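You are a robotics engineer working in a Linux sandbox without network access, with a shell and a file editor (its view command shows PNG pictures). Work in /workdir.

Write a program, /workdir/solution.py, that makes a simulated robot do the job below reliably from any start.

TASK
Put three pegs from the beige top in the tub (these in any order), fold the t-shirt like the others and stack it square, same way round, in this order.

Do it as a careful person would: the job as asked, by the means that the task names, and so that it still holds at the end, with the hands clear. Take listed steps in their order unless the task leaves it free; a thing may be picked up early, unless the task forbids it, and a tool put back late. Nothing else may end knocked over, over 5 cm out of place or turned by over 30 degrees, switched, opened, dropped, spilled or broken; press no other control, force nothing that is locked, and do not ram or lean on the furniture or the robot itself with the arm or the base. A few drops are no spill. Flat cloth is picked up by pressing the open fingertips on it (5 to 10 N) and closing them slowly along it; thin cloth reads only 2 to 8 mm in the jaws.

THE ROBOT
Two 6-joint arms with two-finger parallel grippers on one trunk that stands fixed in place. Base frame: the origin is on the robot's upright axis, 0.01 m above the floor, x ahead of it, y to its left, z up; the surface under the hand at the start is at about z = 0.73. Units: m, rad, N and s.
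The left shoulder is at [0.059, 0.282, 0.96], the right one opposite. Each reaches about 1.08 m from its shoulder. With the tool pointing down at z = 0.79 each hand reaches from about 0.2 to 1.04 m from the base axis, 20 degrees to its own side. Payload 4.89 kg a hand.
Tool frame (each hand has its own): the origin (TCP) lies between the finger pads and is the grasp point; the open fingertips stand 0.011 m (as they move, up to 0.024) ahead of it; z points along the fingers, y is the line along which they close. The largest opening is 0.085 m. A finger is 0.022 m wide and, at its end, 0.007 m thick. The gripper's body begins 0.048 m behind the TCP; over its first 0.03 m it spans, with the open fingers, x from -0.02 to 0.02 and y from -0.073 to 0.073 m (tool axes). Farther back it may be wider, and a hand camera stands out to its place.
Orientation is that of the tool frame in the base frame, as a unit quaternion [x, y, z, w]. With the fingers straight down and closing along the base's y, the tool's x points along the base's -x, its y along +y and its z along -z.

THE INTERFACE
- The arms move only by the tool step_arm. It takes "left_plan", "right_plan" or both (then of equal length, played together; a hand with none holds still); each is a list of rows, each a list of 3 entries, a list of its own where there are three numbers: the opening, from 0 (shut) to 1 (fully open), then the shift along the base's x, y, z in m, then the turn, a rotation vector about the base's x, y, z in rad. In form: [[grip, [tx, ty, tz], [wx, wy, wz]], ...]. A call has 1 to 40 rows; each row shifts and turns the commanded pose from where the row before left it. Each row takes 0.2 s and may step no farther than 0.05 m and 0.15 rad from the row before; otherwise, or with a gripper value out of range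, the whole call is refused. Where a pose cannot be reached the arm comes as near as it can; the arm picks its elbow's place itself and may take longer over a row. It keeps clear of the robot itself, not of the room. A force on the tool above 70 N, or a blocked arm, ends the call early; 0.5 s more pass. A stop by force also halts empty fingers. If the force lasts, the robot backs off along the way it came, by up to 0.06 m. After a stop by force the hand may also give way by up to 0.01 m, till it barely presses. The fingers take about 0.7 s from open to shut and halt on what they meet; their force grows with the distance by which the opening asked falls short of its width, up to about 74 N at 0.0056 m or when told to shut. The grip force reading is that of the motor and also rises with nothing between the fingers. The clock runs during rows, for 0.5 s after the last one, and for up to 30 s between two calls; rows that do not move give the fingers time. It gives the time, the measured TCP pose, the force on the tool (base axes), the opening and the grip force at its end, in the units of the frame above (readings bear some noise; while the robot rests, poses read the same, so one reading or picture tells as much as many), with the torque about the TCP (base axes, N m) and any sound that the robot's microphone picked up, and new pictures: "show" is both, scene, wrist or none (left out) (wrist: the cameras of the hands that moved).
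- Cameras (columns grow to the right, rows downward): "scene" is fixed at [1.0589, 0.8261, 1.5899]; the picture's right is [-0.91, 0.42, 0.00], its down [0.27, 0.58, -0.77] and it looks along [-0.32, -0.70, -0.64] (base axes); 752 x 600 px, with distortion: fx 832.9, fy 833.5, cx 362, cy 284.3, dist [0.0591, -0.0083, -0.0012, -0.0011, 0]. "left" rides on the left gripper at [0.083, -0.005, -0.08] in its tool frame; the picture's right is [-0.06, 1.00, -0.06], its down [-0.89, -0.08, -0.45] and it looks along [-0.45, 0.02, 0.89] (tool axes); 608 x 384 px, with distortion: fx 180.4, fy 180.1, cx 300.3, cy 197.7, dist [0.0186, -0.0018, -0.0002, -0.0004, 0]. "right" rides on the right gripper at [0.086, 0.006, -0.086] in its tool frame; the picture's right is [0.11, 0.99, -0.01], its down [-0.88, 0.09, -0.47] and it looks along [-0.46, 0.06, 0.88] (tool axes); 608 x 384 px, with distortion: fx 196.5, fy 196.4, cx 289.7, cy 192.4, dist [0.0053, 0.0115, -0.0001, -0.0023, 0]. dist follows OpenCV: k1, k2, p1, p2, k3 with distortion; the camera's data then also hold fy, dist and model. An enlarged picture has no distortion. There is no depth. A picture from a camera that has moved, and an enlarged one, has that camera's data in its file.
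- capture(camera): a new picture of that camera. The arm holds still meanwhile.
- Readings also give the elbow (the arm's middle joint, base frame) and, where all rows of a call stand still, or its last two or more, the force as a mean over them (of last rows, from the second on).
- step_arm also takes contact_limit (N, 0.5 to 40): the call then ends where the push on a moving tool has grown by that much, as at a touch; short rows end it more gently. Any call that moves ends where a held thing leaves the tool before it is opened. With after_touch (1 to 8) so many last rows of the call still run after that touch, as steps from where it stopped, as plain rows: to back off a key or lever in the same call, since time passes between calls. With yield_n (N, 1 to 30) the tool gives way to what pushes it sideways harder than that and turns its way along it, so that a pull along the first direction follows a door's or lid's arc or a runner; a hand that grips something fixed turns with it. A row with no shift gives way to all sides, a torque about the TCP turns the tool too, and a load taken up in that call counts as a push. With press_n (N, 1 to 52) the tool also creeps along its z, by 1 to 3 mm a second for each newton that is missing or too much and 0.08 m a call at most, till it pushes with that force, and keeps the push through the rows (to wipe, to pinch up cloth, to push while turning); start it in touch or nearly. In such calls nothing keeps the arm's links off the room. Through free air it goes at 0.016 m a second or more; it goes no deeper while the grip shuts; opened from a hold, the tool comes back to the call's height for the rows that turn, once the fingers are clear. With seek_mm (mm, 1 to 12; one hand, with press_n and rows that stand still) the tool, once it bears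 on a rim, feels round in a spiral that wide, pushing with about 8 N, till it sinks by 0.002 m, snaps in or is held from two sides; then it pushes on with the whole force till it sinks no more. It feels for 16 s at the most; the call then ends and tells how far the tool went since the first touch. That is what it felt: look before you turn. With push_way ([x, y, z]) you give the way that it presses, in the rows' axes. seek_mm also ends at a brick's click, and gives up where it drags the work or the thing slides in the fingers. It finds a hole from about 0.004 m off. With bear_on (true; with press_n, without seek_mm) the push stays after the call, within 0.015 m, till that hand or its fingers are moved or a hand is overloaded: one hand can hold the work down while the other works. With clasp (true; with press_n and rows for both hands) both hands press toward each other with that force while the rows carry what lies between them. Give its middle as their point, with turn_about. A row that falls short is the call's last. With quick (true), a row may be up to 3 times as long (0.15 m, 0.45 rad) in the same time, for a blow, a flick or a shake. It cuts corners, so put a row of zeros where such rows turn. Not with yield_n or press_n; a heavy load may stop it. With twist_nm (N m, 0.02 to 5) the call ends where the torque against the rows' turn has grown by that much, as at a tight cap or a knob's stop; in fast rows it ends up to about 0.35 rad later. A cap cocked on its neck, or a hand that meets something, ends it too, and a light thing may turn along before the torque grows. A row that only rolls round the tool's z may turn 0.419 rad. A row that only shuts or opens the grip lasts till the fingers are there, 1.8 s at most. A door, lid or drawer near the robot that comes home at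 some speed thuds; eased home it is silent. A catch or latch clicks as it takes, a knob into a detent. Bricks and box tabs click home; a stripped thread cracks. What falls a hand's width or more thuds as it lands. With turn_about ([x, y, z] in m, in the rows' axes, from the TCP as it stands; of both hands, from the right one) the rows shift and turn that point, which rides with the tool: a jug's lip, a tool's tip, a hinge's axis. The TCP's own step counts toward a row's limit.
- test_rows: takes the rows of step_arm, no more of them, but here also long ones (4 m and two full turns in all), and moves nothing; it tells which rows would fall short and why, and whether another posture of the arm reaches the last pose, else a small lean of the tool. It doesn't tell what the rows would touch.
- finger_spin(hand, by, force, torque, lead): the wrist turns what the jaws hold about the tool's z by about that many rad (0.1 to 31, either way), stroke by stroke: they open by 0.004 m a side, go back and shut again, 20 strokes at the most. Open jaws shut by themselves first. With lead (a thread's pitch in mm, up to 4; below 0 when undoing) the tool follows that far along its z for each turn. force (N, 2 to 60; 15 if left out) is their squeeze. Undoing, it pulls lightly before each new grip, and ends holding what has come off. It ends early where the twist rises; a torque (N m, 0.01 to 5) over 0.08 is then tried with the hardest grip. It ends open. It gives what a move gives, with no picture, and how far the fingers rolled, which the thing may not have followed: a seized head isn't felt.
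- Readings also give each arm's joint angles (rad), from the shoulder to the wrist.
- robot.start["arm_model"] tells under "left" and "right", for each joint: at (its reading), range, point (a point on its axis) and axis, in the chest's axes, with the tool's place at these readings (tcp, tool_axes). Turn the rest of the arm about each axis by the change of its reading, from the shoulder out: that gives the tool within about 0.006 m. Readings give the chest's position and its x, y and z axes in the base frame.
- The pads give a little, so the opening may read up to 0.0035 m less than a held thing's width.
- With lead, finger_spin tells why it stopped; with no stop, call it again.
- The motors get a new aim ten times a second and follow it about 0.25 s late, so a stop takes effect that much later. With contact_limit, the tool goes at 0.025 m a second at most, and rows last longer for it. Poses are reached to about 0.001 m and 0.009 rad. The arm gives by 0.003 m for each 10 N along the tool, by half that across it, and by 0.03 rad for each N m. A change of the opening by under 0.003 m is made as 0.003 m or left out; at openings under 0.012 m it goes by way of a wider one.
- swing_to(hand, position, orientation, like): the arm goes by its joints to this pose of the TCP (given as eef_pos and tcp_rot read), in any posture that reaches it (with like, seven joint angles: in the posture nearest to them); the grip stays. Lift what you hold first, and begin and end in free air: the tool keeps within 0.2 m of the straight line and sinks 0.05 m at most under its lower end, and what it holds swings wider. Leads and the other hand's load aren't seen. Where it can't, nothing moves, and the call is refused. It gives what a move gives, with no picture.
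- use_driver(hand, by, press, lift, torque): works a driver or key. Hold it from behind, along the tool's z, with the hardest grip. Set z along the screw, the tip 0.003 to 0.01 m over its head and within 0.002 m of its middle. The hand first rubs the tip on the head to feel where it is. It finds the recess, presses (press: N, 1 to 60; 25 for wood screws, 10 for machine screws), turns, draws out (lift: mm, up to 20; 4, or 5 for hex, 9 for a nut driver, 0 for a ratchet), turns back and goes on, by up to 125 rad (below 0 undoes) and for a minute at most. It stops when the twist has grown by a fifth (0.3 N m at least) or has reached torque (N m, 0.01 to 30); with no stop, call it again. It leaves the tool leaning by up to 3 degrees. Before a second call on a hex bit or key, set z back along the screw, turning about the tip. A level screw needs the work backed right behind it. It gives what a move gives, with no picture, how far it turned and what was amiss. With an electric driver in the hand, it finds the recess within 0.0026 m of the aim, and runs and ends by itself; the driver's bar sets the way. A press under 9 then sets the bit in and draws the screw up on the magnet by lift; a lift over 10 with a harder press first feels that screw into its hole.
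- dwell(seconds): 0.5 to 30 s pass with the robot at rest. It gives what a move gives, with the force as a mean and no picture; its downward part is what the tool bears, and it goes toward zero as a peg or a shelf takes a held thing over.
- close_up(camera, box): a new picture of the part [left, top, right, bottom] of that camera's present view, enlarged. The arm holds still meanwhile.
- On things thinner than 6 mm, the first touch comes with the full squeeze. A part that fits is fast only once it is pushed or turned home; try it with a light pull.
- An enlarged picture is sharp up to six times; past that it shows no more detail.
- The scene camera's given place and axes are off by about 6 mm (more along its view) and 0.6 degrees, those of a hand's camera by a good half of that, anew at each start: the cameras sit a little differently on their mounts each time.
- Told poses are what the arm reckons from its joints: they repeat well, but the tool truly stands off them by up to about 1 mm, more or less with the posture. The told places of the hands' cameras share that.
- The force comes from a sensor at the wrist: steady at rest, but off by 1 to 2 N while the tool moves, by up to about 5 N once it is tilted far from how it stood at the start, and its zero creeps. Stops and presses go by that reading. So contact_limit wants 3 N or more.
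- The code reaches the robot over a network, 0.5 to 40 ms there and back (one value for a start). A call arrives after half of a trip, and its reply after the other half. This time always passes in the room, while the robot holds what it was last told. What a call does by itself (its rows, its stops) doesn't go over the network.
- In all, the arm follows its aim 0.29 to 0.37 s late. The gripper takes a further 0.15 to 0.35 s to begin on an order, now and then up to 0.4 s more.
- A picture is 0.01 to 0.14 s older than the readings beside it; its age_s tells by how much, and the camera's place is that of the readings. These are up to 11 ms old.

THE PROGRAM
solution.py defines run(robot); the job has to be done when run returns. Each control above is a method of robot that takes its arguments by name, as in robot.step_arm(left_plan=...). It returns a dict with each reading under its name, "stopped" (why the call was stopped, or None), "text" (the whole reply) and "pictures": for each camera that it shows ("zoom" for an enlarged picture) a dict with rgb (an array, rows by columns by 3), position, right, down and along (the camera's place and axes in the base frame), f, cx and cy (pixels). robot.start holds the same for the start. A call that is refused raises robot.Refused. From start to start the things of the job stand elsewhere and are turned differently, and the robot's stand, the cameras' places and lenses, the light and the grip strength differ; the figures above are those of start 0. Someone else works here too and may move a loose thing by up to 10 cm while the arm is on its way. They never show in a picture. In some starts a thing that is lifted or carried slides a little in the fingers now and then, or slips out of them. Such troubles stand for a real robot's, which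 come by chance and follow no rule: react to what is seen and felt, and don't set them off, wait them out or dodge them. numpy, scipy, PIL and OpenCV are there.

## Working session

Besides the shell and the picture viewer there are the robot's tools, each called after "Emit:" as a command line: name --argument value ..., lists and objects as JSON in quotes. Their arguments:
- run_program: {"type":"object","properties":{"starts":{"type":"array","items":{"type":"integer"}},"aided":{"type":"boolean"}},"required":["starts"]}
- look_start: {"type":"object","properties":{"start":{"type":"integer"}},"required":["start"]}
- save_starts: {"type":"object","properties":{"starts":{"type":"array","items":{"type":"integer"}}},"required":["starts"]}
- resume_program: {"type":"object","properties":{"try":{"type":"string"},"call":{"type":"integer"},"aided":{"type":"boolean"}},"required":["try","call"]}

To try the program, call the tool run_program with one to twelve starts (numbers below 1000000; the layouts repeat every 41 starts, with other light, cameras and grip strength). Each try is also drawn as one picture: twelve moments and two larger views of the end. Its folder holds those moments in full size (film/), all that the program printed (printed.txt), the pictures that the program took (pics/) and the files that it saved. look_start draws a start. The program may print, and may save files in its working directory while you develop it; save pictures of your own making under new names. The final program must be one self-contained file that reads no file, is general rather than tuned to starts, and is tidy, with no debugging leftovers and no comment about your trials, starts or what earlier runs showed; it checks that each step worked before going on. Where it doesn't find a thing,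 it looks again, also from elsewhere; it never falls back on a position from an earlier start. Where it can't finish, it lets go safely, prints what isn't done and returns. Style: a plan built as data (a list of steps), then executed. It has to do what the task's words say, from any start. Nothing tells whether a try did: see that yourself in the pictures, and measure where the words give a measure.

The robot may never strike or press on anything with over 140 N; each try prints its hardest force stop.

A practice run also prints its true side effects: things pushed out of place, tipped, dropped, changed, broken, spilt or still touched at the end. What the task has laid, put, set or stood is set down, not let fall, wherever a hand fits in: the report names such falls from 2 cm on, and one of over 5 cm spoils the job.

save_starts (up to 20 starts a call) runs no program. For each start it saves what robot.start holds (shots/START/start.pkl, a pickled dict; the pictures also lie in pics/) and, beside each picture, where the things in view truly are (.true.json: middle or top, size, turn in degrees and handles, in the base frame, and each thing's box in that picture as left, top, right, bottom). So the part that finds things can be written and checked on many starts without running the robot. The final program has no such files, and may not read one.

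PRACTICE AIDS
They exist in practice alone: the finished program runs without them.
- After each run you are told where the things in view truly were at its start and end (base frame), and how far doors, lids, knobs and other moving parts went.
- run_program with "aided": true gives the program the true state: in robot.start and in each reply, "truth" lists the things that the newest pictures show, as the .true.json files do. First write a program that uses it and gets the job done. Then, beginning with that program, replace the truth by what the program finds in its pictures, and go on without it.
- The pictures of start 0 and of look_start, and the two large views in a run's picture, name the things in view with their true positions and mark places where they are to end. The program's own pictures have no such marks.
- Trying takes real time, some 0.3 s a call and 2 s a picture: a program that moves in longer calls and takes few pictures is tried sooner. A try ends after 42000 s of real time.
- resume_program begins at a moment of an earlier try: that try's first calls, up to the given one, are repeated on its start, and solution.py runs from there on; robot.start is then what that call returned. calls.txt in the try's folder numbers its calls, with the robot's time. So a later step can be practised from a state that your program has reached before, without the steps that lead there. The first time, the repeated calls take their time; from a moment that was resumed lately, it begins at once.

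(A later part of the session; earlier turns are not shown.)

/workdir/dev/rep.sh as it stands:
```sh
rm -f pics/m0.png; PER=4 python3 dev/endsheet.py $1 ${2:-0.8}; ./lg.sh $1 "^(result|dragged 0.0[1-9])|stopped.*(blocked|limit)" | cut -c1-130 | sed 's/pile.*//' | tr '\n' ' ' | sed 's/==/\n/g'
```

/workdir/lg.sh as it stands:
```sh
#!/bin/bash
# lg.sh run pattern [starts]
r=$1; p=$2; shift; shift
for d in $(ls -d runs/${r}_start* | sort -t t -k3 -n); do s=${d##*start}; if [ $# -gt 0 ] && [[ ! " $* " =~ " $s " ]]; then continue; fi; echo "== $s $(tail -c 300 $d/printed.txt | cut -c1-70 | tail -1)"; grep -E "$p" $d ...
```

```bash
cd /workdir && sed -n 1,330p src/d_job.py
```

```text
# ---------------------------------------------------------------- the job

PEGS = 3
TUB_HEIGHT = 0.03
PILE_HEIGHT = 0.036
HEM_GRIP = HALF_BODY - 0.02     # each hand holds the hem this far from its middle
CUFF_GRIP = 0.118               # a cuff is taken this far down the shirt, near its top corner
OPEN_CUFF = 0.193               # an open sleeve reaches at least this far from the middle
SLIDE_OFF = 0.035               # opened fingers slide this far to leave the hem
OVERHANG = 0.046                # the folded shirt is slid this far over the table's edge
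PARTED = 0.05                   # the jaws part this far to leave it on the pile


class Job:
    """What is known of the table and the things on it, and the steps of the work."""

    def __init__(self, robot):
        self.arms = Arms(robot)
        self.z = 0.74           # the table's height, until it has been felt
        self.table = None       # origin on the near edge, u across the table
        self.shirt_at = None    # the middle of the shirt while it lies face up
        self.tub = None
        self.pile = None
        self.lie = None         # how the shirt lies: origin at its collar or fold, u to its hem
        self.packet = None      # the folded shirt

    # ------------------------------------------------------------ looking

    def travel(self, hand, pose, gap=None):
        self.arms.travel(hand, pose, self.z + 0.09, gap)

    def view(self, hand, points, height, zoom=True):
        """A top view of the region round the points, taken from where the hand is."""
        z, centre = self.z + height, (points.min(0) + points.max(0)) / 2
        picture = self.arms.picture(hand, points if zoom else None, z)
        half = np.ptp(points, axis=0).max() / 2 + 0.1
        return TopView(picture, self.arms.mounts[hand], centre, z, half, table=self.table)

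    def look(self, points, height=0.003, zoom=True, **wishes):
        """The same, taken from above the points."""
        hand, pose = self.arms.viewpoint(points, self.z + height, **wishes)
        self.travel(hand, pose)
        return self.view(hand, points, height, zoom)

    def find(self, thing, points, height=0.003, **wishes):
        """Looks till a thing shows whole: first where it is expected, then round about."""
        middle = points.mean(0)
        elsewhere = [Frame(middle, 0).box(-0.2, 0.2, y - 0.25, y + 0.25) for y in (0, 0.2, -0.2)]
        for attempt in range(6):
            view = self.look(points, height, zoom=attempt == 0, **wishes)
            blob = getattr(view, thing)()
            if view.whole(blob):
                return view, blob
            wishes = {"hands": wishes.get("hands", HANDS)}
            if blob is not None:
                points = bounding_box(view.xy[blob], 0.0).corners(0.05)
            elif elsewhere:
                points = elsewhere.pop(0)
        raise Trouble(f"the {thing} cannot be seen")

    def find_tub(self, near, **wishes):
        region = Frame(near, self.table.yaw).box(-0.1, 0.1, -0.1, 0.1)
        view, blob = self.find("tub", region, TUB_HEIGHT, **wishes)
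        self.tub = fit_box(view.outline(blob), self.tub.frame.yaw if self.tub else self.table.yaw)
        return view

    def find_pile(self, near):
        region = Frame(near, self.table.yaw).box(-0.14, 0.14, -0.14, 0.14)
        self.pile = fit_pile(*self.find("pile", region, PILE_HEIGHT - 0.006, hands=("right",)))

    def find_edge(self, guess, depth, turns, above):
        region = guess.box(-depth, 0.02, -0.22, 0.22)
        for rise in (0.26, 0.34, 0.42):
            view = self.look(region, 0, zoom=False, above=above, lowest=rise)
            edge = find_table_edge(view, guess, depth, turns)
            if edge:
                return edge
        raise Trouble("the table's edge cannot be seen")

    def survey(self):
        """Finds the table's edges and height, trues the cameras and finds tub and pile."""
        ahead = Frame((0.83, self.arms.pose("right")[1] + 0.08), 0)
        view, blob = self.find("shirt", ahead.box(-0.26, 0.24, -0.3, 0.3))
        self.shirt_at = view.xy[blob].mean(0)
        hem = Frame((view.xy[blob][:, 0].min(), self.shirt_at[1]), 0)
        turns = np.radians(np.arange(-25, 25.1, 0.5))
        self.table = self.find_edge(hem.moved(0.06), 0.2, turns, hem.at(0.04, 0))
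        self.feel_table()
        for hand in HANDS:
            self.true_camera(hand)
        self.table = self.find_edge(self.table.moved(0.04), 0.1, turns / 5, self.table.at(0.04, 0))
        by_wall = self.table.moved(0.25, -0.42, np.pi / 2)
        self.arms.fence = self.find_edge(by_wall, 0.3, [0], self.table.at(0.2, -0.2))
        note("fence", self.table.local(self.arms.fence.origin))
        self.find_pile(self.shirt_at - 0.32 * self.table.v)
        self.find_tub(self.shirt_at + 0.29 * self.table.v)

    def feel_table(self):
        """Touches a bare spot to learn the table's height."""
        view = self.look(self.table.box(0, 0.2, 0, 0.36), zoom=False)
        room = ndimage.distance_transform_edt(view.bare()) * view.cell
        detour = np.linalg.norm(view.xy - self.table.at(0.05, 0.2), axis=-1)
        spot = view.peak(np.minimum(room, 0.045) - 0.1 * detour)
        hand, (pose,) = handiest(lambda hand: [make_pose(spot, self.z + 0.035, 0)])
        self.travel(hand, pose, gap=0.0)
        if not self.arms.move(hand, shifted(pose, z=-0.07), speed=0.02, contact_limit=4):
            raise Trouble("the table was not felt")
        self.z = self.arms.pose(hand)[2] - 0.001

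    def true_camera(self, hand):
        """Looks at one place from four sides to learn how the camera really sits."""
        centre = self.table.at(0.1, 0.08 if hand == "left" else -0.02)
        region = Frame(centre, self.table.yaw).box(-0.07, 0.07, -0.11, 0.11)
        pictures = []
        for yaw, lowest in ((-1.6, 0.24), (-0.5, 0.38), (0.5, 0.2), (1.6, 0.3)):
            self.travel(*self.arms.viewpoint(region, self.z, (hand,), yaws=[yaw * SIDE[hand]], lowest=lowest))
            pictures.append(self.arms.raw_picture(hand))
        self.arms.mounts[hand].calibrate(pictures, centre, self.z + 0.005, self.table)

    # ------------------------------------------------------------ pegs

    def stow_pegs(self):
        """Lays pegs side by side in the tub till all three show in it."""
        laid = 0
        for _ in range(10):
            inside = find_springs(self.find_tub(self.tub.frame.origin), self.tub)
            note("springs", len(inside), "laid", laid)
            if min(laid, len(inside)) >= PEGS:
                return
            peg = self.loose_peg()
            if peg is None:
                break
            hand = min(HANDS, key=lambda hand: max(length(place - shoulder(hand)[:2])
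                                                   for place in (peg.origin, self.tub.frame.origin)))
            taken = self.tub.frame.local(inside)[:, 0]
            slot = max((0.021, 0.0, -0.021), key=lambda u: np.abs(taken - u).min(initial=0.014))
            if self.take_peg(hand, peg) and self.lay_peg(hand, slot):
                laid += 1
        if peg or max(laid, len(inside)) < PEGS:
            raise Trouble("not all three pegs are in the tub")

    def loose_peg(self):
        """Looks the table over, beginning at the tub, till a peg shows."""
        beside = self.table.moved(0, self.table.local(self.tub.frame.origin)[1])
        for u, v in ((0.1, -0.08), (0.1, 0.08), (0.28, -0.14), (0.3, 0.08), (0.1, -0.28), (0.3, -0.32)):
            view = self.look(beside.moved(u, v).box(-0.11, 0.11, -0.13, 0.13), 0.008)
            pegs = [peg for peg in find_pegs(view, self.tub) if beside.local(peg.origin)[1] < 0.22]
            if pegs:
                return max(pegs, key=lambda peg: length(peg.origin - self.tub.frame.origin))
        return None

    def peg_pose(self, hand, xy, height, yaw):
        yaw = nearest_turn(yaw, -SIDE[hand] * 0.9)
        pose = leaned(hand, make_pose(xy, self.z + 0.06, yaw), heading(yaw), most=0.3)
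        pose[2] = self.z + height + FINGER / 2 * np.sin(length(pose[4:]))
        return leaned(hand, pose)

    def take_peg(self, hand, peg):
        """Looks again from close above, then takes the peg; tells whether it is held."""
        for _ in range(3):
            over = leaned(hand, shifted(self.peg_pose(hand, peg.origin, 0, peg.yaw), z=0.09))
            self.travel(hand, over, gap=0.026)
            bars = find_pegs(self.view(hand, peg.box(-0.06, 0.06, -0.08, 0.08), 0.008), self.tub)
            if not bars:
                return False
            expected = peg.origin
            peg = min(bars, key=lambda bar: length(bar.origin - expected))
            if length(peg.origin - expected) < 0.008:
                break
        if self.jaw_room(peg) < 0.009 and self.jaw_room(peg.moved(0, 0, np.pi / 2)) > OPEN / 2:
            self.draw_peg_clear(hand, peg)
            return False
        grasp = self.peg_pose(hand, peg.origin, 0.003, peg.yaw)
        self.shut_on_peg(hand, grasp, np.clip(2 * self.jaw_room(peg) - 0.006, 0.019, 0.026), 0.007)
        self.arms.move(hand, leaned(hand, shifted(grasp, z=0.042)), speed=0.12)
        return self.holds_peg(hand)

    def jaw_room(self, frame):
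        """How far a finger may open along a frame's v before it would land on the tub's rim."""
        u, v = np.abs(frame.local(self.tub.border())).T
        return np.min(v, where=u < FINGER / 2 + 0.002, initial=0.1) - 0.011

    def shut_on_peg(self, hand, grasp, gap, shut):
        self.arms.move(hand, shifted(grasp, z=0.038), gap=gap)
        self.arms.move(hand, grasp, speed=0.025, contact_limit=6)
        if self.arms.pose(hand)[2] < grasp[2] + 0.005:
            self.arms.set_jaws([hand], shut)

    def draw_peg_clear(self, hand, peg):
        """Takes a peg that lies close along the tub by its ends and draws it away."""
        grasp = self.peg_pose(hand, peg.origin, -0.003, peg.yaw + np.pi / 2)
        self.shut_on_peg(hand, grasp, OPEN, 0.064)
        away = -0.022 * np.sign(peg.local(self.tub.frame.origin)[1]) * peg.v
        self.arms.move(hand, shifted(self.arms.pose(hand), away, 0.001), speed=0.05)
        self.let_go([hand], gap=OPEN)

    def holds_peg(self, hand):
        return 0.0075 < self.arms.gap(hand) < 0.02 and self.arms.squeeze(hand) > 3

    def lay_peg(self, hand, slot):
        """Carries the peg low over the rim and, if the tub is still there, sets it on its floor."""
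        for _ in range(4):
            tub = self.tub
            rest = self.peg_pose(hand, tub.frame.at(slot, 0), 0.008, tub.frame.yaw + np.pi / 2)
            over = leaned(hand, shifted(rest, z=0.037))
            self.arms.move(hand, over)
            if not self.holds_peg(hand):
                return False
            view = self.view(hand, tub.corners(0.04), TUB_HEIGHT, zoom=False)
            yellow = view.morph(view.yellow, cv2.MORPH_OPEN, 0.012)
            within = view.area(yellow & view.inside(tub.corners()))
            astray = view.area(yellow & ~view.inside(tub.corners(0.008)))
            note("yellow", within, astray)
            if within > 0.001 and astray < 0.1 * within:
                self.arms.move(hand, rest, speed=0.025, contact_limit=4)
                if self.arms.pose(hand)[2] < rest[2] + 0.015:
                    self.arms.set_jaws([hand], 0.019)
                    self.arms.move(hand, over, speed=0.12)
                    return True
                self.arms.move(hand, over, speed=0.12)
            self.find_tub(tub.frame.origin, hands=(hand,))
        raise Trouble("a peg could not be set in the tub")

    # ------------------------------------------------------------ handling cloth

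    def pinch_pose(self, hand, xy, closing, near_yaw=0.0, dip=0.0):
        """Fingertips on the cloth, the jaws closing along a way; dip lowers the hind finger."""
        yaw = nearest_turn(bearing(closing) + np.pi / 2, near_yaw)
        pose = make_pose(xy, self.z + 0.004, yaw, dip * closing)
        pose = leaned(hand, pose, heading(yaw), span=EASY_STRETCH)
        return leaned(hand, shifted(pose, z=FINGER / 2 * np.sin(length(pose[4:]))), most=1.0)

    def pinch(self, poses, gap, toward):
        """Scoops up an edge of the cloth with each hand at its pose; tells whether all hold some."""
        empty = list(poses)
        if len(poses) == 1:
            self.travel(empty[0], shifted(poses[empty[0]], z=0.025), gap=gap)
        else:
            for hand in HANDS:
                self.arms.park(hand, self.z + 0.09)
            self.arms.follow({hand: [leaned(hand, shifted(poses[hand], z=0.08))] for hand in HANDS}, gap=gap)
        for force in (6, 8, 10):
            self.arms.follow({hand: [shifted(poses[hand], z=0.006)] for hand in empty})
            self.arms.press_and_shut(empty, force, toward)
            empty = [hand for hand in empty if not self.holds_cloth(hand)]
            if not empty:
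                return True
            gap += 0.006
            self.arms.follow({hand: [shifted(pose, z=0.025) for pose in (self.arms.pose(hand), poses[hand])]
                              for hand in empty})
            self.arms.set_jaws(empty, gap)
        self.let_go(list(poses))
        return False

    def holds_cloth(self, *hands):
        return all(0.001 < self.arms.gap(hand) < 0.015 and self.arms.squeeze(hand) > 0.6 for hand in hands)

    def let_go(self, hands, slide=None, height=0.005, gap=0.018):
        """Opens the jaws and rises; a slide at some height off the cloth's edge uncurls that edge."""
        self.arms.set_jaws(hands, gap)
        paths = {}
        for hand in hands:
            off = self.arms.pose(hand)
            if slide is not None:
                off = skimming(leaned(hand, shifted(off, slide)), gap, self.z + height)
            paths[hand] = [off, leaned(hand, shifted(off, z=0.06), most=1.0)]
        self.arms.follow(paths, speed=0.12)

    def slide(self, spot, height, shift):
        """Slides the shirt over the table under the open fingertips."""
        lie = self.lie
        hand, ends = handiest(lambda hand: [self.pinch_pose(hand, xy, lie.v) for xy in (spot, spot + shift)])
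        lean = max((pose[4:] for pose in ends), key=length)
        over = make_pose(spot, self.z + height, nearest_turn(lie.yaw, 0), lean)
        self.travel(hand, over, gap=0.07)
        self.arms.move(hand, shifted(over, z=-height - 0.01), speed=0.025, contact_limit=3)
        end = shifted(self.arms.pose(hand), shift)
        self.arms.move(hand, end, leaned(hand, shifted(end, z=0.06)), speed=0.07)
        self.lie = Frame(lie.origin + shift, lie.yaw)

    def comb(self, *ends):
        """Draws the fingertips along just above the flat shirt, which rolls open a flap lying on it."""
        ends = self.lie.world(ends)
        upright = [make_pose(xy, self.z, nearest_turn(bearing(ends[1] - ends[0]), 0)) for xy in ends]
        hand, poses = handiest(lambda hand: [leaned(hand, pose, span=EASY_STRETCH) for pose in upright])
        first, last = (skimming(pose, 0.012, self.z + 0.0082) for pose in poses)
        self.travel(hand, shifted(first, z=0.03), gap=0.012)
        self.arms.move(hand, first, last, leaned(hand, shifted(last, z=0.06)), speed=0.1)

    def comb_cuff(self, side, begin, end):
        end = min(end, self.room(self.lie, side, 0.08, 0.15) - 0.02)
        self.comb((0.108, side * begin), (0.115, side * end))

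    def room(self, frame, side, near, far):
        """How far the table is free of tub and pile to one side of a frame's u axis."""
        u, v = frame.local(np.vstack([self.tub.border(), self.pile.border()])).T
        return np.min(side * v, where=(u > near) & (u < far) & (side * v > 0), initial=0.3)

    def free_range(self, frame):
        """How far the spread shirt may shift to the right and to the left of a frame."""
        parts = ((0.03, 0.14, CUFF_TOP[1]), (0.14, 0.19, 0.2), (0.19, 0.4, HALF_BODY + 0.02))
        return [side * min(self.room(frame, side, near, far) - half for near, far, half in parts)
                for side in (-1, 1)]

    # ------------------------------------------------------------ turning the shirt over

    def look_at_front(self):
        """Finds how the shirt lies face up and gives its outline."""
        region = Frame(self.shirt_at, self.table.yaw).box(-0.22, 0.2, -0.24, 0.24)
        view, blob = self.find("shirt", region, above=self.shirt_at - 0.1 * self.table.u)
        self.shirt_at = view.xy[blob].mean(0)
        self.lie = fit_shirt(view, blob, self.table.yaw + np.pi)
        return self.lie.local(view.outline(blob))

    def open_hem(self):
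        """Combs out a corner of the hem that lies turned over."""
        corners = np.array([(SHIRT_LENGTH, -HALF_BODY), (SHIRT_LENGTH, HALF_BODY)])
        for _ in range(4):
            edge = self.look_at_front()
            folds = [edge[np.linalg.norm(edge - corner, axis=1).argmin()] for corner in corners]
            corner, fold = max(zip(corners, folds), key=lambda pair: length(pair[0] - pair[1]))
            depth = length(corner - fold)
            note("corner", depth)
            if depth < 0.028:
                return
            out = (corner - fold) / depth
            self.comb(fold - (depth + 0.025) * out, corner + 0.015 * out)
        raise Trouble("the hem does not lie open")
```

```bash
cd /workdir && sed -n 330,800p src/d_job.py
```

```text
        raise Trouble("the hem does not lie open")

    def open_cuffs(self):
        """Combs out a cuff that lies turned over; a whole sleeve falls open as the shirt is lifted."""
        edge = self.look_at_front()
        for side, _ in product((1, -1), range(2)):
            folds = spans(edge * [1, side], [0.085, 0.11])[:, 1]
            if folds.min() > 0.142 and folds.max() < OPEN_CUFF:
                note("front cuff", side, folds)
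                self.comb_cuff(side, 2 * folds.min() - CUFF_TOP[1] - 0.017, 0.21)
                edge = self.look_at_front()

    def take_hem(self):
        """Lifts the hem a little with a hand near each of its corners."""
        for _ in range(4):
            edge, lie = self.look_at_front(), self.lie
            margin = self.table.local(lie.world(edge))[:, 0].min()
            note("hem margin", margin)
            if margin < 0.012:
                self.slide(lie.at(0.15, 0), 0.025, (0.03 - margin) * self.table.u)
                continue
            poses = {}
            for hand in HANDS:
                v = -SIDE[hand] * HEM_GRIP
                spot = lie.at(spans(edge[:, ::-1], [v])[0, 1] - 0.005, v)
                poses[hand] = self.pinch_pose(hand, spot, -lie.u, -SIDE[hand] * np.pi / 2, dip=0.06)
            if self.pinch(poses, 0.03, -lie.u):
                self.arms.follow({hand: [shifted(poses[hand], z=0.07)] for hand in HANDS}, speed=0.15)
                if self.holds_cloth(*HANDS):
                    return
                back = {hand: [shifted(poses[hand], 0.02 * lie.u, 0.012)] for hand in HANDS}
                self.arms.follow(back, speed=0.1)
                self.let_go(HANDS, SLIDE_OFF * lie.u)
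        raise Trouble("the hem was not caught")

    def lane(self):
        """Where to lay the turned shirt: between pile and tub, near both arms."""
        lane = self.table.moved(0.025, self.table.local(self.shirt_at)[1])
        right, left = self.free_range(lane)
        note("lane", right, left)
        return lane.moved(0, max(left - 0.035, min(left - 0.01, (left + right) / 2)))

    def turn_over(self):
        """Hangs the shirt by its hem before the table's edge and draws it back on, face down."""
        def at(hand, u, height):
            place, yaw = lane.at(u, SIDE[hand] * HEM_GRIP), lane.yaw - SIDE[hand] * np.pi / 2
            return leaned(hand, make_pose(place, self.z + height, yaw))

        def through(stations, speed):
            self.arms.follow({hand: [at(hand, *station) for station in stations] for hand in HANDS}, speed)

        self.take_hem()
        lane, end = self.lane(), SHIRT_LENGTH - 0.028
        while end > 0.2 and not all(reaches(hand, at(hand, end + SLIDE_OFF, 0.02)) for hand in HANDS):
            end -= 0.005
        through([(0.055, 0.15), (0.025, 0.3), (-0.105, 0.37), (-0.095, 0.22)], 0.2)
        through([(0.025, 0.2), (0.155, 0.124), (end - 0.03, 0.03), (end, 0.016)], 0.08)
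        self.let_go(HANDS, SLIDE_OFF * lane.u)
        self.lie = lane.moved(end + 0.028 - SHIRT_LENGTH)

    def look_at_back(self):
        """Finds how the turned shirt lies and gives its outline; only its front has stripes."""
        view, blob = self.find("shirt", self.lie.world(OUTLINE * [1.15, 1.1] - [0.03, 0]))
        self.lie = fit_shirt(view, blob, self.lie.yaw)
        if view.red[view.inside(self.lie.box(0.08, SHIRT_LENGTH, -HALF_BODY, HALF_BODY))].mean() < 0.8:
            raise Trouble("the shirt does not lie spread on its face")
        return self.lie.local(view.outline(blob))

    def settle(self):
        """Slides the shirt till it lies clear of the table's edge, the tub and the pile."""
        for attempt in range(3):
            edge, lie = self.look_at_back(), self.lie
            margin = self.table.local(lie.at(0, np.array([-0.06, 0.06])))[:, 0].min()
            right, left = self.free_range(lie.moved(max(0.02 - margin, 0)))
            ahead = 0.025 - margin if margin < 0.008 else 0.0
            aside = min(left - 0.01, (left + right) / 2) if min(left, -right) < 0.005 else 0.0
            note("settle margin", margin, right, left)
            shift = ahead * lie.u + np.clip(aside, -0.04, 0.04) * lie.v
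            if length(shift) < 0.012 or attempt == 2:
                return edge
            self.slide(lie.at(0.175, 0) + 0.07 * shift / length(shift), 0.015, shift)

    def spread_sleeves(self):
        """Combs open the cuffs that have flopped over; one that lies underneath is left as it is."""
        edge = self.look_at_back()
        for side in (1, -1):
            for reach in (0.145, 0.21, 0.21):
                note("cuff", side, spans(edge * [1, side], [0.11, 0.135])[:, 1])
                if (spans(edge * [1, side], [0.11, 0.135])[:, 1] > [OPEN_CUFF, OPEN_CUFF - 0.015]).all():
                    break
                before = self.lie
                self.comb_cuff(side, 0.1, reach)
                edge = self.look_at_back()
                dragged = side * before.local(self.lie.at(0.11, 0))[1]
                note("dragged", dragged)
                if dragged > 0.015:
                    edge = self.settle()
                    break

    # ------------------------------------------------------------ folding

    def outline(self, half_width):
        """The outline of the shirt at its full length, in the frame it lies in."""
        view, blob = self.find("shirt", self.lie.box(-0.03, 0.39, -half_width, half_width), 0.008,
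                               above=self.lie.at(0.16, 0), lowest=0.3)
        edge = self.lie.local(view.outline(blob))
        hem = edge[edge[:, 0] > 0.3, 1]
        if not hem.min(initial=0) < 0 < hem.max(initial=0):
            raise Trouble("the shirt no longer lies straight")
        return edge

    def fold_sides(self):
        """Turns in whatever lies beyond the fold lines, and looks after each move."""
        edge = self.outline(CUFF_TOP[1] + 0.03)
        for side, part in product((1, -1), (self.sleeve_fold, self.hem_fold)):
            for attempt in range(4):
                fold = part(side, edge * [1, side])
                if fold is None:
                    break
                if attempt == 3:
                    raise Trouble("the sides do not stay folded")
                self.turn_in(side, *fold)
                edge = self.outline(np.abs(edge[:, 1]).max() + 0.03)
                note("strip", part.__name__, np.round(1000 * spans(edge, (0.04, 0.11, 0.18, 0.26, 0.33))).astype(int).tolist())
        self.lie = fit_folded(self.lie.world(edge), self.lie.yaw).near_end()

    def sleeve_fold(self, side, points):
        """Where and how deeply to take a sleeve that is still out, where to lay it, and how high to go."""
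        upper = points[points[:, 0] < 0.19]
        cuff = spans(points, [CUFF_GRIP])[0, 1]
        u, v = (CUFF_GRIP, cuff) if cuff > 0.115 else upper[upper[:, 1].argmax()]
        if v < 0.11:
            return None
        v = min(v, self.room(self.lie, side, u - 0.025, u + 0.025) - 0.033)
        line = self.pile.width / 2 + (0.013 if side > 0 else 0.004)
        slack = np.interp(v, (0.14, 0.19), (0.0, 0.012))
        bite = np.clip(v - HALF_BODY, 0.014, 0.026)
        return (u, v), bite, (u, 2 * line - v + bite + slack), max(v - bite - 0.078, 0.045)

    def hem_fold(self, _side, points):
        """The same for a corner of the hem that has not come along with its sleeve."""
        u = points[points[:, 1] > 0, 0].max() - 0.025
        lower = points[(points[:, 0] > 0.27) & (points[:, 0] < u)]
        edge = lower[(lower @ [0.3, 1]).argmax()]
        if edge[1] < 0.103:
            return None
        return edge, 0.024, (u, self.pile.width - HALF_BODY + 0.024), 0.04

    def turn_in(self, side, edge, bite, goal, rise):
        """Scoops up the cloth at a point of its edge and lays it over toward the middle."""
        lie, gap = self.lie, bite + 0.01
        inward = -side * lie.v
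        spot = lie.at(edge[0], side * (edge[1] - bite + gap / 2))
        end = make_pose(lie.at(goal[0], side * goal[1]), self.z + 0.03, lie.yaw, -0.8 * inward)
        hand, (grasp, _) = handiest(lambda hand: [self.pinch_pose(hand, spot, inward, dip=0.05), end])
        note("turn_in", hand, np.round(lie.local(lie.origin + grasp[4:]), 2), np.round(lie.local(lie.origin + leaned(hand, end)[4:]), 2))
        if not self.pinch({hand: grasp}, gap, inward):
            return
        held = self.arms.pose(hand)
        arc = [shifted(held + (end - held) * (1 - cos) / 2, 0.17 * rise * sin * inward, rise * sin)
               for cos, sin in heading(np.linspace(0, np.pi, 9)[1:]).T]
        self.arms.move(hand, *[leaned(hand, pose) for pose in arc], speed=0.14)
        self.let_go([hand], 0.045 * inward, 0.012)

    def shoulder_pose(self, hand, grip, frame, u, height, lean=0.0):
        """A grip is how far down the shirt and how far aside the hand holds its shoulder."""
        deeper, v = grip
        pose = make_pose(frame.at(u + (deeper if lean >= 0 else -deeper), v), self.z + height,
                         frame.yaw - SIDE[hand] * np.pi / 2, lean * frame.u - 0.08 * SIDE[hand] * frame.v)
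        return leaned(hand, leaned(hand, pose, frame.v, most=0.3 + abs(lean)), frame.u)

    def carry_shoulders(self, grips, frame, stations):
        """Takes both shoulders through stations (u, height, lean); tells whether they are still held."""
        self.arms.follow({hand: [self.shoulder_pose(hand, grip, frame, *station) for station in stations]
                          for hand, grip in grips.items()}, speed=0.12)
        return self.holds_cloth(*HANDS)

    def take_shoulders(self):
        """Takes the strip by the corners beside its collar and gives each hand's grip."""
        for _ in range(4):
            points = self.lie.world(self.outline(0.12))
            lie = self.lie = fit_folded(points, self.lie.yaw).near_end()
            margin = self.table.local(lie.origin)[0]
            if margin < 0.008:
                self.slide(lie.at(0.24, 0), 0.03, (0.03 - margin) * lie.u)
                continue
            edge = lie.local(points)
            asides = spans(edge, [0.045])[0, ::-1] + [-0.014, 0.014]
            slants = np.clip(spans(edge[:, ::-1], asides)[:, 0] - 0.009, 0, 0.03)
            grips = dict(zip(HANDS, zip(slants, asides)))
            note("grips", grips)
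            poses = {hand: self.shoulder_pose(hand, grips[hand], lie, 0.016, 0.006, 0.06) for hand in HANDS}
            if self.pinch(poses, 0.044, lie.u):
                if self.carry_shoulders(grips, lie, [(0.025, 0.02)]):
                    return grips
                self.let_go(HANDS, -0.02 * lie.u)
        raise Trouble("the shoulders were not caught")

    def fold_half(self):
        """Lays the shoulders over on the hem, by a low way that keeps the sleeves from swinging open."""
        grips = self.take_shoulders()
        taut = (grips["left"][1] - grips["right"][1]) / 2 + 0.002
        grips = {hand: (grips[hand][0], SIDE[hand] * taut) for hand in HANDS}
        hem = self.lie.moved(0.25 - self.table.local(self.lie.origin)[0])
        if not self.carry_shoulders(grips, hem, [(-0.315, 0.03), (-0.255, 0.11), (-0.2, 0.14)]):
            raise Trouble("a shoulder slipped from the fingers")
        hem = self.find_hem(hem)
        self.carry_shoulders(grips, hem, [(-0.122, 0.123, -0.1), (-0.062, 0.087, -0.3),
                                          (-0.025, 0.054, -0.4), (-0.017, 0.035, -0.4)])
        self.let_go(HANDS, 0.05 * hem.u, 0.016, gap=0.025)
        self.lie = hem.moved(-0.155)
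        self.packet = self.look_at_packet()
        if np.abs(np.subtract(self.packet[1:], self.pile[1:])).max() > 0.04:
            raise Trouble("the shirt has not folded to the size of the others")

    def find_hem(self, expected):
        """The middle of the strip's hem; each hand's camera sees the corner on its side."""
        corners = []
        for hand in HANDS:
            view = self.view(hand, expected.box(-0.08, 0.04, -0.1, 0.1), 0.008, zoom=False)
            blob = view.shirt()
            if blob is None:
                return expected
            points = expected.local(view.outline(blob)) * [1, SIDE[hand]]
            end = spans(points[:, ::-1], [0.04])[0, 1]
            corners.append((end, SIDE[hand] * spans(points, [end - 0.03])[0, 1]))
        note("hem", corners)
        u, v = np.clip(np.mean(corners, 0), -0.025, 0.025)
        return expected.moved(u, v, v / 0.2)

    def look_at_packet(self):
        region = self.lie.box(-0.03, 0.21, -0.12, 0.12)
        view, blob = self.find("shirt", region, 0.016, hands=("right",), lowest=0.3)
        packet = fit_folded(view.outline(blob), self.lie.yaw)
        self.lie = packet.near_end()
        note("packet", packet[1:], self.table.local(self.lie.origin), self.lie.yaw - self.table.yaw)
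        return packet

    # ------------------------------------------------------------ stacking

    def stacking_ways(self, overhang, skew, pitch, steep):
        """Poses to take the packet by its fold, lift it over the pile, lay it down and leave it.

        The hand is turned by skew against the packet.  It points below the level by pitch
        as it takes hold and by steep as it lets go.  The packet hangs from the fingers, so
        it is lowered beyond the pile's collar end and laid back over the pile in an arc.
        Cloth bulges round the lower finger, so that one stays put as the jaws part and is
        then drawn out along its length.
        """
        def at(frame, u, height, nose_down, back=0.0):
            level = make_pose((0, 0), 0, frame.yaw + skew - np.pi / 2, np.pi / 2 * heading(frame.yaw + skew))
            turned = pose_of(np.zeros(3), Rotation.from_rotvec([*(nose_down * frame.v), 0]) * attitude(level))
            place = frame.at(u, 0.015 * np.sin(skew)) - back * heading(frame.yaw + skew * np.cos(nose_down))
            return make_pose(place, self.z + height, nearest_turn(turned[3], level[3], 2 * np.pi), turned[4:])

        lie, pile, top = self.lie, self.pile.frame, PILE_HEIGHT
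        bite = min(overhang - 0.003 - FINGER / 2 * abs(np.sin(skew)), 0.042)
        end = bite - self.pile.length / 2 - 0.004
        beyond = 0.115 + 0.035 * max(steep - 0.8, 0)
        take = [at(lie, bite, 0.12, pitch, bite + 0.02),
                at(lie, bite, 0.014, pitch, bite + 0.02),
                at(lie, bite, 0.014, pitch)]
        lift = [at(lie, bite + 0.02, 0.075, pitch),
                at(lie, bite + 0.05, top + 0.19, pitch),
                at(pile, beyond, top + 0.19, steep - 0.22)]
        lay = [at(pile, beyond, top + 0.12, steep - 0.19),
               at(pile, 0.06, top + 0.102, steep - 0.15),
               at(pile, 0.01, top + 0.078, steep - 0.1),
               at(pile, end + 0.02, top + 0.046, steep),
               at(pile, end, top + 0.022, steep)]
        ahead, high = end + PARTED / 2 * np.sin(steep), top + 0.022 + PARTED / 2 * max(np.cos(steep), 0.3)
        back, up = (bite + 0.025) * heading(min(steep, 1.3))
        leave = [at(pile, ahead, high, steep),
                 at(pile, ahead, high + up, steep, back),
                 at(pile, ahead, top + 0.15, max(steep, 1.2), back)]
        return take, lift, lay, leave

    def choose_ways(self, overhang):
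        """The straightest and most level ways of stacking that the arm can follow."""
        choices = product(np.arange(-3, 3) * 0.15, (0.12, 0.27, 0.42), (0.44, 0.8, 1.1, 1.3, 1.5, 1.65, 1.8))
        for choice in sorted(choices, key=lambda choice: np.abs(choice) @ [1, 1.1, 0.7]):
            ways = self.stacking_ways(overhang, *choice)
            if self.arms.can_follow("right", [pose for way in ways for pose in way]):
                note("choice", choice, overhang)
                return ways
        raise Trouble("the arm cannot bring the shirt to the pile")

    def take_packet(self):
        """Slides the fold out over the table's edge and takes it by its faces; gives the ways on."""
        for _ in range(4):
            overhang = -self.table.local(self.lie.origin)[0]
            if overhang < 0.025:
                self.slide(self.lie.at(0.08, 0), 0.045, (overhang - OVERHANG) * self.lie.u)
            seen = self.look_at_packet()
            self.lie = seen.frame.moved(seen.length / 2 - max(seen.length, self.packet.length - 0.006))
            overhang = -self.table.local(self.lie.origin)[0]
            if overhang < 0.025:
                continue
            take, *ways_on = self.choose_ways(overhang)
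            self.arms.move("right", *take[:2], gap=OPEN)
            self.arms.move("right", take[2], speed=0.06)
            self.arms.set_jaws(["right"], 0)
            if self.holds_cloth("right"):
                return ways_on
            self.arms.set_jaws(["right"], OPEN)
            self.arms.move("right", take[1], take[0])
        raise Trouble("the folded shirt was not caught")

    def stack(self):
        self.find_pile(self.pile.frame.origin)
        lift, lay, leave = self.take_packet()
        self.arms.move("right", *lift, speed=0.14)
        if not self.holds_cloth("right"):
            raise Trouble("the folded shirt slipped from the fingers")
        self.arms.move("right", *lay, speed=0.08)
        self.arms.open_while_moving("right", leave[0], PARTED)
        self.arms.move("right", *leave[1:], speed=0.08)

    def check_stack(self):
        """Compares the edges of the laid shirt with those of the pile."""
        pile = self.pile
        view, blob = self.find("shirt", pile.corners(0.04), PILE_HEIGHT + 0.018, hands=("right",), lowest=0.3)
        edge = pile.frame.local(view.outline(blob))
        beyond = np.array([-edge.min(0), edge.max(0)]) - [pile.length / 2, pile.width / 2]
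        note("result", np.round(fit_folded(edge, 0)[1:], 3), np.round(1000 * beyond.T.ravel()), round(fit_folded(edge, 0).frame.yaw, 2), "pile", np.round(pile[1:], 3))
        if np.abs(beyond).max() > 0.025:
            raise Trouble("the shirt does not lie square on the pile")
        print(f"The shirt is stacked, its edges within {1000 * np.abs(beyond).max():.0f} mm of the pile's.")

    def stand_clear(self):
        """Sets down on the table whatever is still held and takes the hands away."""
        arms = self.arms
        held = {hand: arms.pose(hand) for hand in HANDS
                if arms.asked_gap[hand] + 0.001 < arms.gap(hand) < 0.02 and arms.squeeze(hand) > 1}
        if held and self.table:
            shift = max(0.0, *(0.2 - self.table.local(pose[:2])[0] for pose in held.values())) * self.table.u
            ways = {hand: [leaned(hand, shifted(pose, shift, drop)) for drop in (0, self.z + 0.008 - pose[2])]
                    for hand, pose in held.items()}
            arms.follow(ways, contact_limit=5)
            self.let_go(list(held), gap=0.025)
        for hand in HANDS:
            arms.park(hand, self.z + 0.15)


PLAN = [
    ("look the table over", Job.survey),
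    ("put the three pegs in the tub", Job.stow_pegs),
    ("open out the shirt's hem", Job.open_hem),
    ("open out its cuffs", Job.open_cuffs),
    ("turn the shirt face down", Job.turn_over),
    ("lay it clear for folding", Job.settle),
    ("spread its sleeves", Job.spread_sleeves),
    ("fold its sides in", Job.fold_sides),
    ("fold the collar over to the hem", Job.fold_half),
    ("stack the shirt on the pile", Job.stack),
    ("make sure that it lies square", Job.check_stack),
]


def run(robot):
    job = Job(robot)
    for index, (_, step) in enumerate(PLAN):
        try:
            step(job)
        except (Trouble, ValueError, robot.Refused) as trouble:
            print(f"Stopped: {trouble}. Not done: {'; '.join(name for name, _ in PLAN[index:])}.")
            break
    try:
        job.stand_clear()
    except (Trouble, robot.Refused) as trouble:
        print(f"The hands could not be taken clear: {trouble}.")
```

```bash
cd /workdir && ls runs | tail -30 && ls runs/105_start172 | head -30 && head -c 1500 runs/105_start166/calls.txt && cat dev/ed.py && cat build.py
```

```text
098_start29
099_start26
099_start27
099_start61
099_start62
099_start63
099_start64
099_start65
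099_start66
099_start67
099_start68
099_start69
099_start70
100_start24
101_start24
102_start26
103_start64
104_start68
105_start102
105_start103
105_start104
105_start105
105_start106
105_start107
105_start108
105_start109
105_start110
105_start111
105_start166
105_start172
calls.txt
film
film.png
log.txt
pics
printed.txt
solution.py
v005_survey.jpg
v005_survey.pkl
v007_survey.jpg
v007_survey.pkl
v009_survey.jpg
v009_survey.pkl
v031_survey.jpg
v031_survey.pkl
v034_survey.jpg
v034_survey.pkl
v036_survey.jpg
v036_survey.pkl
v039_survey.jpg
v039_survey.pkl
v041_stow_pegs.jpg
v041_stow_pegs.pkl
v043_stow_pegs.jpg
v043_stow_pegs.pkl
v045_stow_pegs.jpg
v045_stow_pegs.pkl
v051_stow_pegs.jpg
v051_stow_pegs.pkl
v056_stow_pegs.jpg
1 0.0 s capture
2 0.1 s capture
3 2.3 s step_arm
4 5.7 s step_arm
5 5.7 s close_up
6 9.6 s step_arm
7 13.1 s step_arm
8 13.1 s capture
9 16.9 s step_arm
10 20.6 s step_arm
11 20.6 s capture
12 22.6 s step_arm
13 25.2 s step_arm
14 29.2 s step_arm
15 29.3 s capture
16 32.6 s step_arm
17 32.6 s capture
18 35.1 s step_arm
19 35.1 s capture
20 37.6 s step_arm
21 37.6 s capture
22 42.0 s step_arm
23 45.7 s step_arm
24 45.8 s capture
25 49.1 s step_arm
26 49.1 s capture
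27 51.6 s step_arm
28 51.6 s capture
29 53.9 s step_arm
30 53.9 s capture
31 57.4 s step_arm
32 57.4 s capture
33 60.9 s step_arm
34 60.9 s capture
35 65.8 s step_arm
36 65.9 s close_up
37 69.5 s step_arm
38 72.4 s step_arm
39 72.4 s close_up
40 74.0 s step_arm
41 74.0 s close_up
42 75.5 s step_arm
43 75.5 s close_up
44 77.7 s step_arm
45 77.7 s close_up
46 79.0 s step_arm
47 81.2 s step_arm
48 82.9 s step_arm
49 84.0 s step_arm
50 85.6 s step_arm
51 85.6 s capture
52 87.9 s step_arm
53 89.1 s step_arm
54 90.2 s step_arm
55 92.1 s step_arm
56 92.1 s close_up
57 93.7 s step_arm
58 93.7 s close_up
59 95.6 s step_arm
60 95.7 s close_up
61 96.9 s step_arm
62 99.2 s step_arm
63 100.6 s step_arm
64 101.7 s step_arm
65 103.3 s step_arm
66 103.3 s capture
67 105.6 s step_arm
68 106.8 s step_arm
69 107.9 s step_arm
70 109.8 s step_arm
71 109.9 s close_up
72 111.6 s step_arm
73 111.6 s close_up
74 114.3 s step_arm
75 114.3 s close_up
76 116.2 s step_arm
77 116.2 s close_up
78 117.7 s step_arm
79 120.8 s step_arm
80 122.4 s stdef sub(f,a,b):
    s=open(f).read(); assert s.count(a)==1,(f,a,s.count(a)); open(f,'w').write(s.replace(a,b))
def between(f,a,b,new):
    s=open(f).read(); i=s.index(a); j=s.index(b,i) if b else len(s); open(f,'w').write(s[:i]+new+s[j:])
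G,S,A,J=['/workdir/src/'+n for n in ('a_geom.py','b_see.py','c_arms.py','d_job.py')]
import sys,pickle,glob
# build.py final | build.py "variants dict by start" [snap] [extra files]
src=''.join(open(f).read() for f in sorted(glob.glob('/workdir/src/*.py')))
if sys.argv[1]=='final': src=''.join(l for l in src.splitlines(True) if not l.lstrip().startswith('note('))
else:
    V=eval(sys.argv[1]); V2={pickle.load(open(f'/workdir/shots/{i}/start.pkl','rb'))['pictures']['scene']['f']:v for i,v in V.items()}
    assert len(V2)==len(V)
    src+=f'\nVARIANTS={V2!r}\nSNAP={len(sys.argv)>2 and sys.argv[2]=="1"}\n'+open('/workdir/dev/hooks.py').read()+''.join(open(f).read() for f in sys.argv[3:])
open('/workdir/solution.py','w').write(src); compile(src,'solution.py','exec')
```

```bash
cd /workdir && rm -f pics/m0.png; bash dev/rep.sh 105 1.0
```

```text
 102 The shirt is stacked, its edges within 8 mm of the  result [0.182 0.153] [8. 5. 2. 5.] -0.02  
 103 The shirt is stacked, its edges within 3 mm of the  dragged 0.0388 result [0.171 0.148] [-2.  0.  3. -0.] -0.04  
 104 The shirt is stacked, its edges within 12 mm of the  result [0.175 0.163] [12. -6.  7.  9.] 0.02  
 105 The shirt is stacked, its edges within 5 mm of the  result [0.17  0.141] [ 4. -4. -5. -2.] 0.0  
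 106 The shirt is stacked, its edges within 9 mm of the  result [0.176 0.136] [ 1.  9. -3. -3.] 0.03  
 107 The shirt is stacked, its edges within 8 mm of the  result [0.182 0.141] [ 8.  5. -0. -5.] 0.0  
 108 The shirt is stacked, its edges within 4 mm of the  result [0.169 0.151] [ 2. -1.  4.  1.] 0.0  
 109 The shirt is stacked, its edges within 13 mm of the  result [0.185 0.155] [13.  4. 10. -1.] -0.03  
 110 The shirt is stacked, its edges within 7 mm of the  result [0.171 0.142] [ 7. -4. -3. -3.] -0.01  
 111 The shirt is stacked, its edges within 11 mm of the  result [0.186 0.15 ] [ 8. 11.  2.  1.] 0.03  
 166 The shirt is stacked, its edges within 5 mm of the  result [0.168 0.145] [-5.  2.  3. -2.] 0.01  
 172 l three pegs are in the tub. Not done: put the three pegs in the tub;  
```

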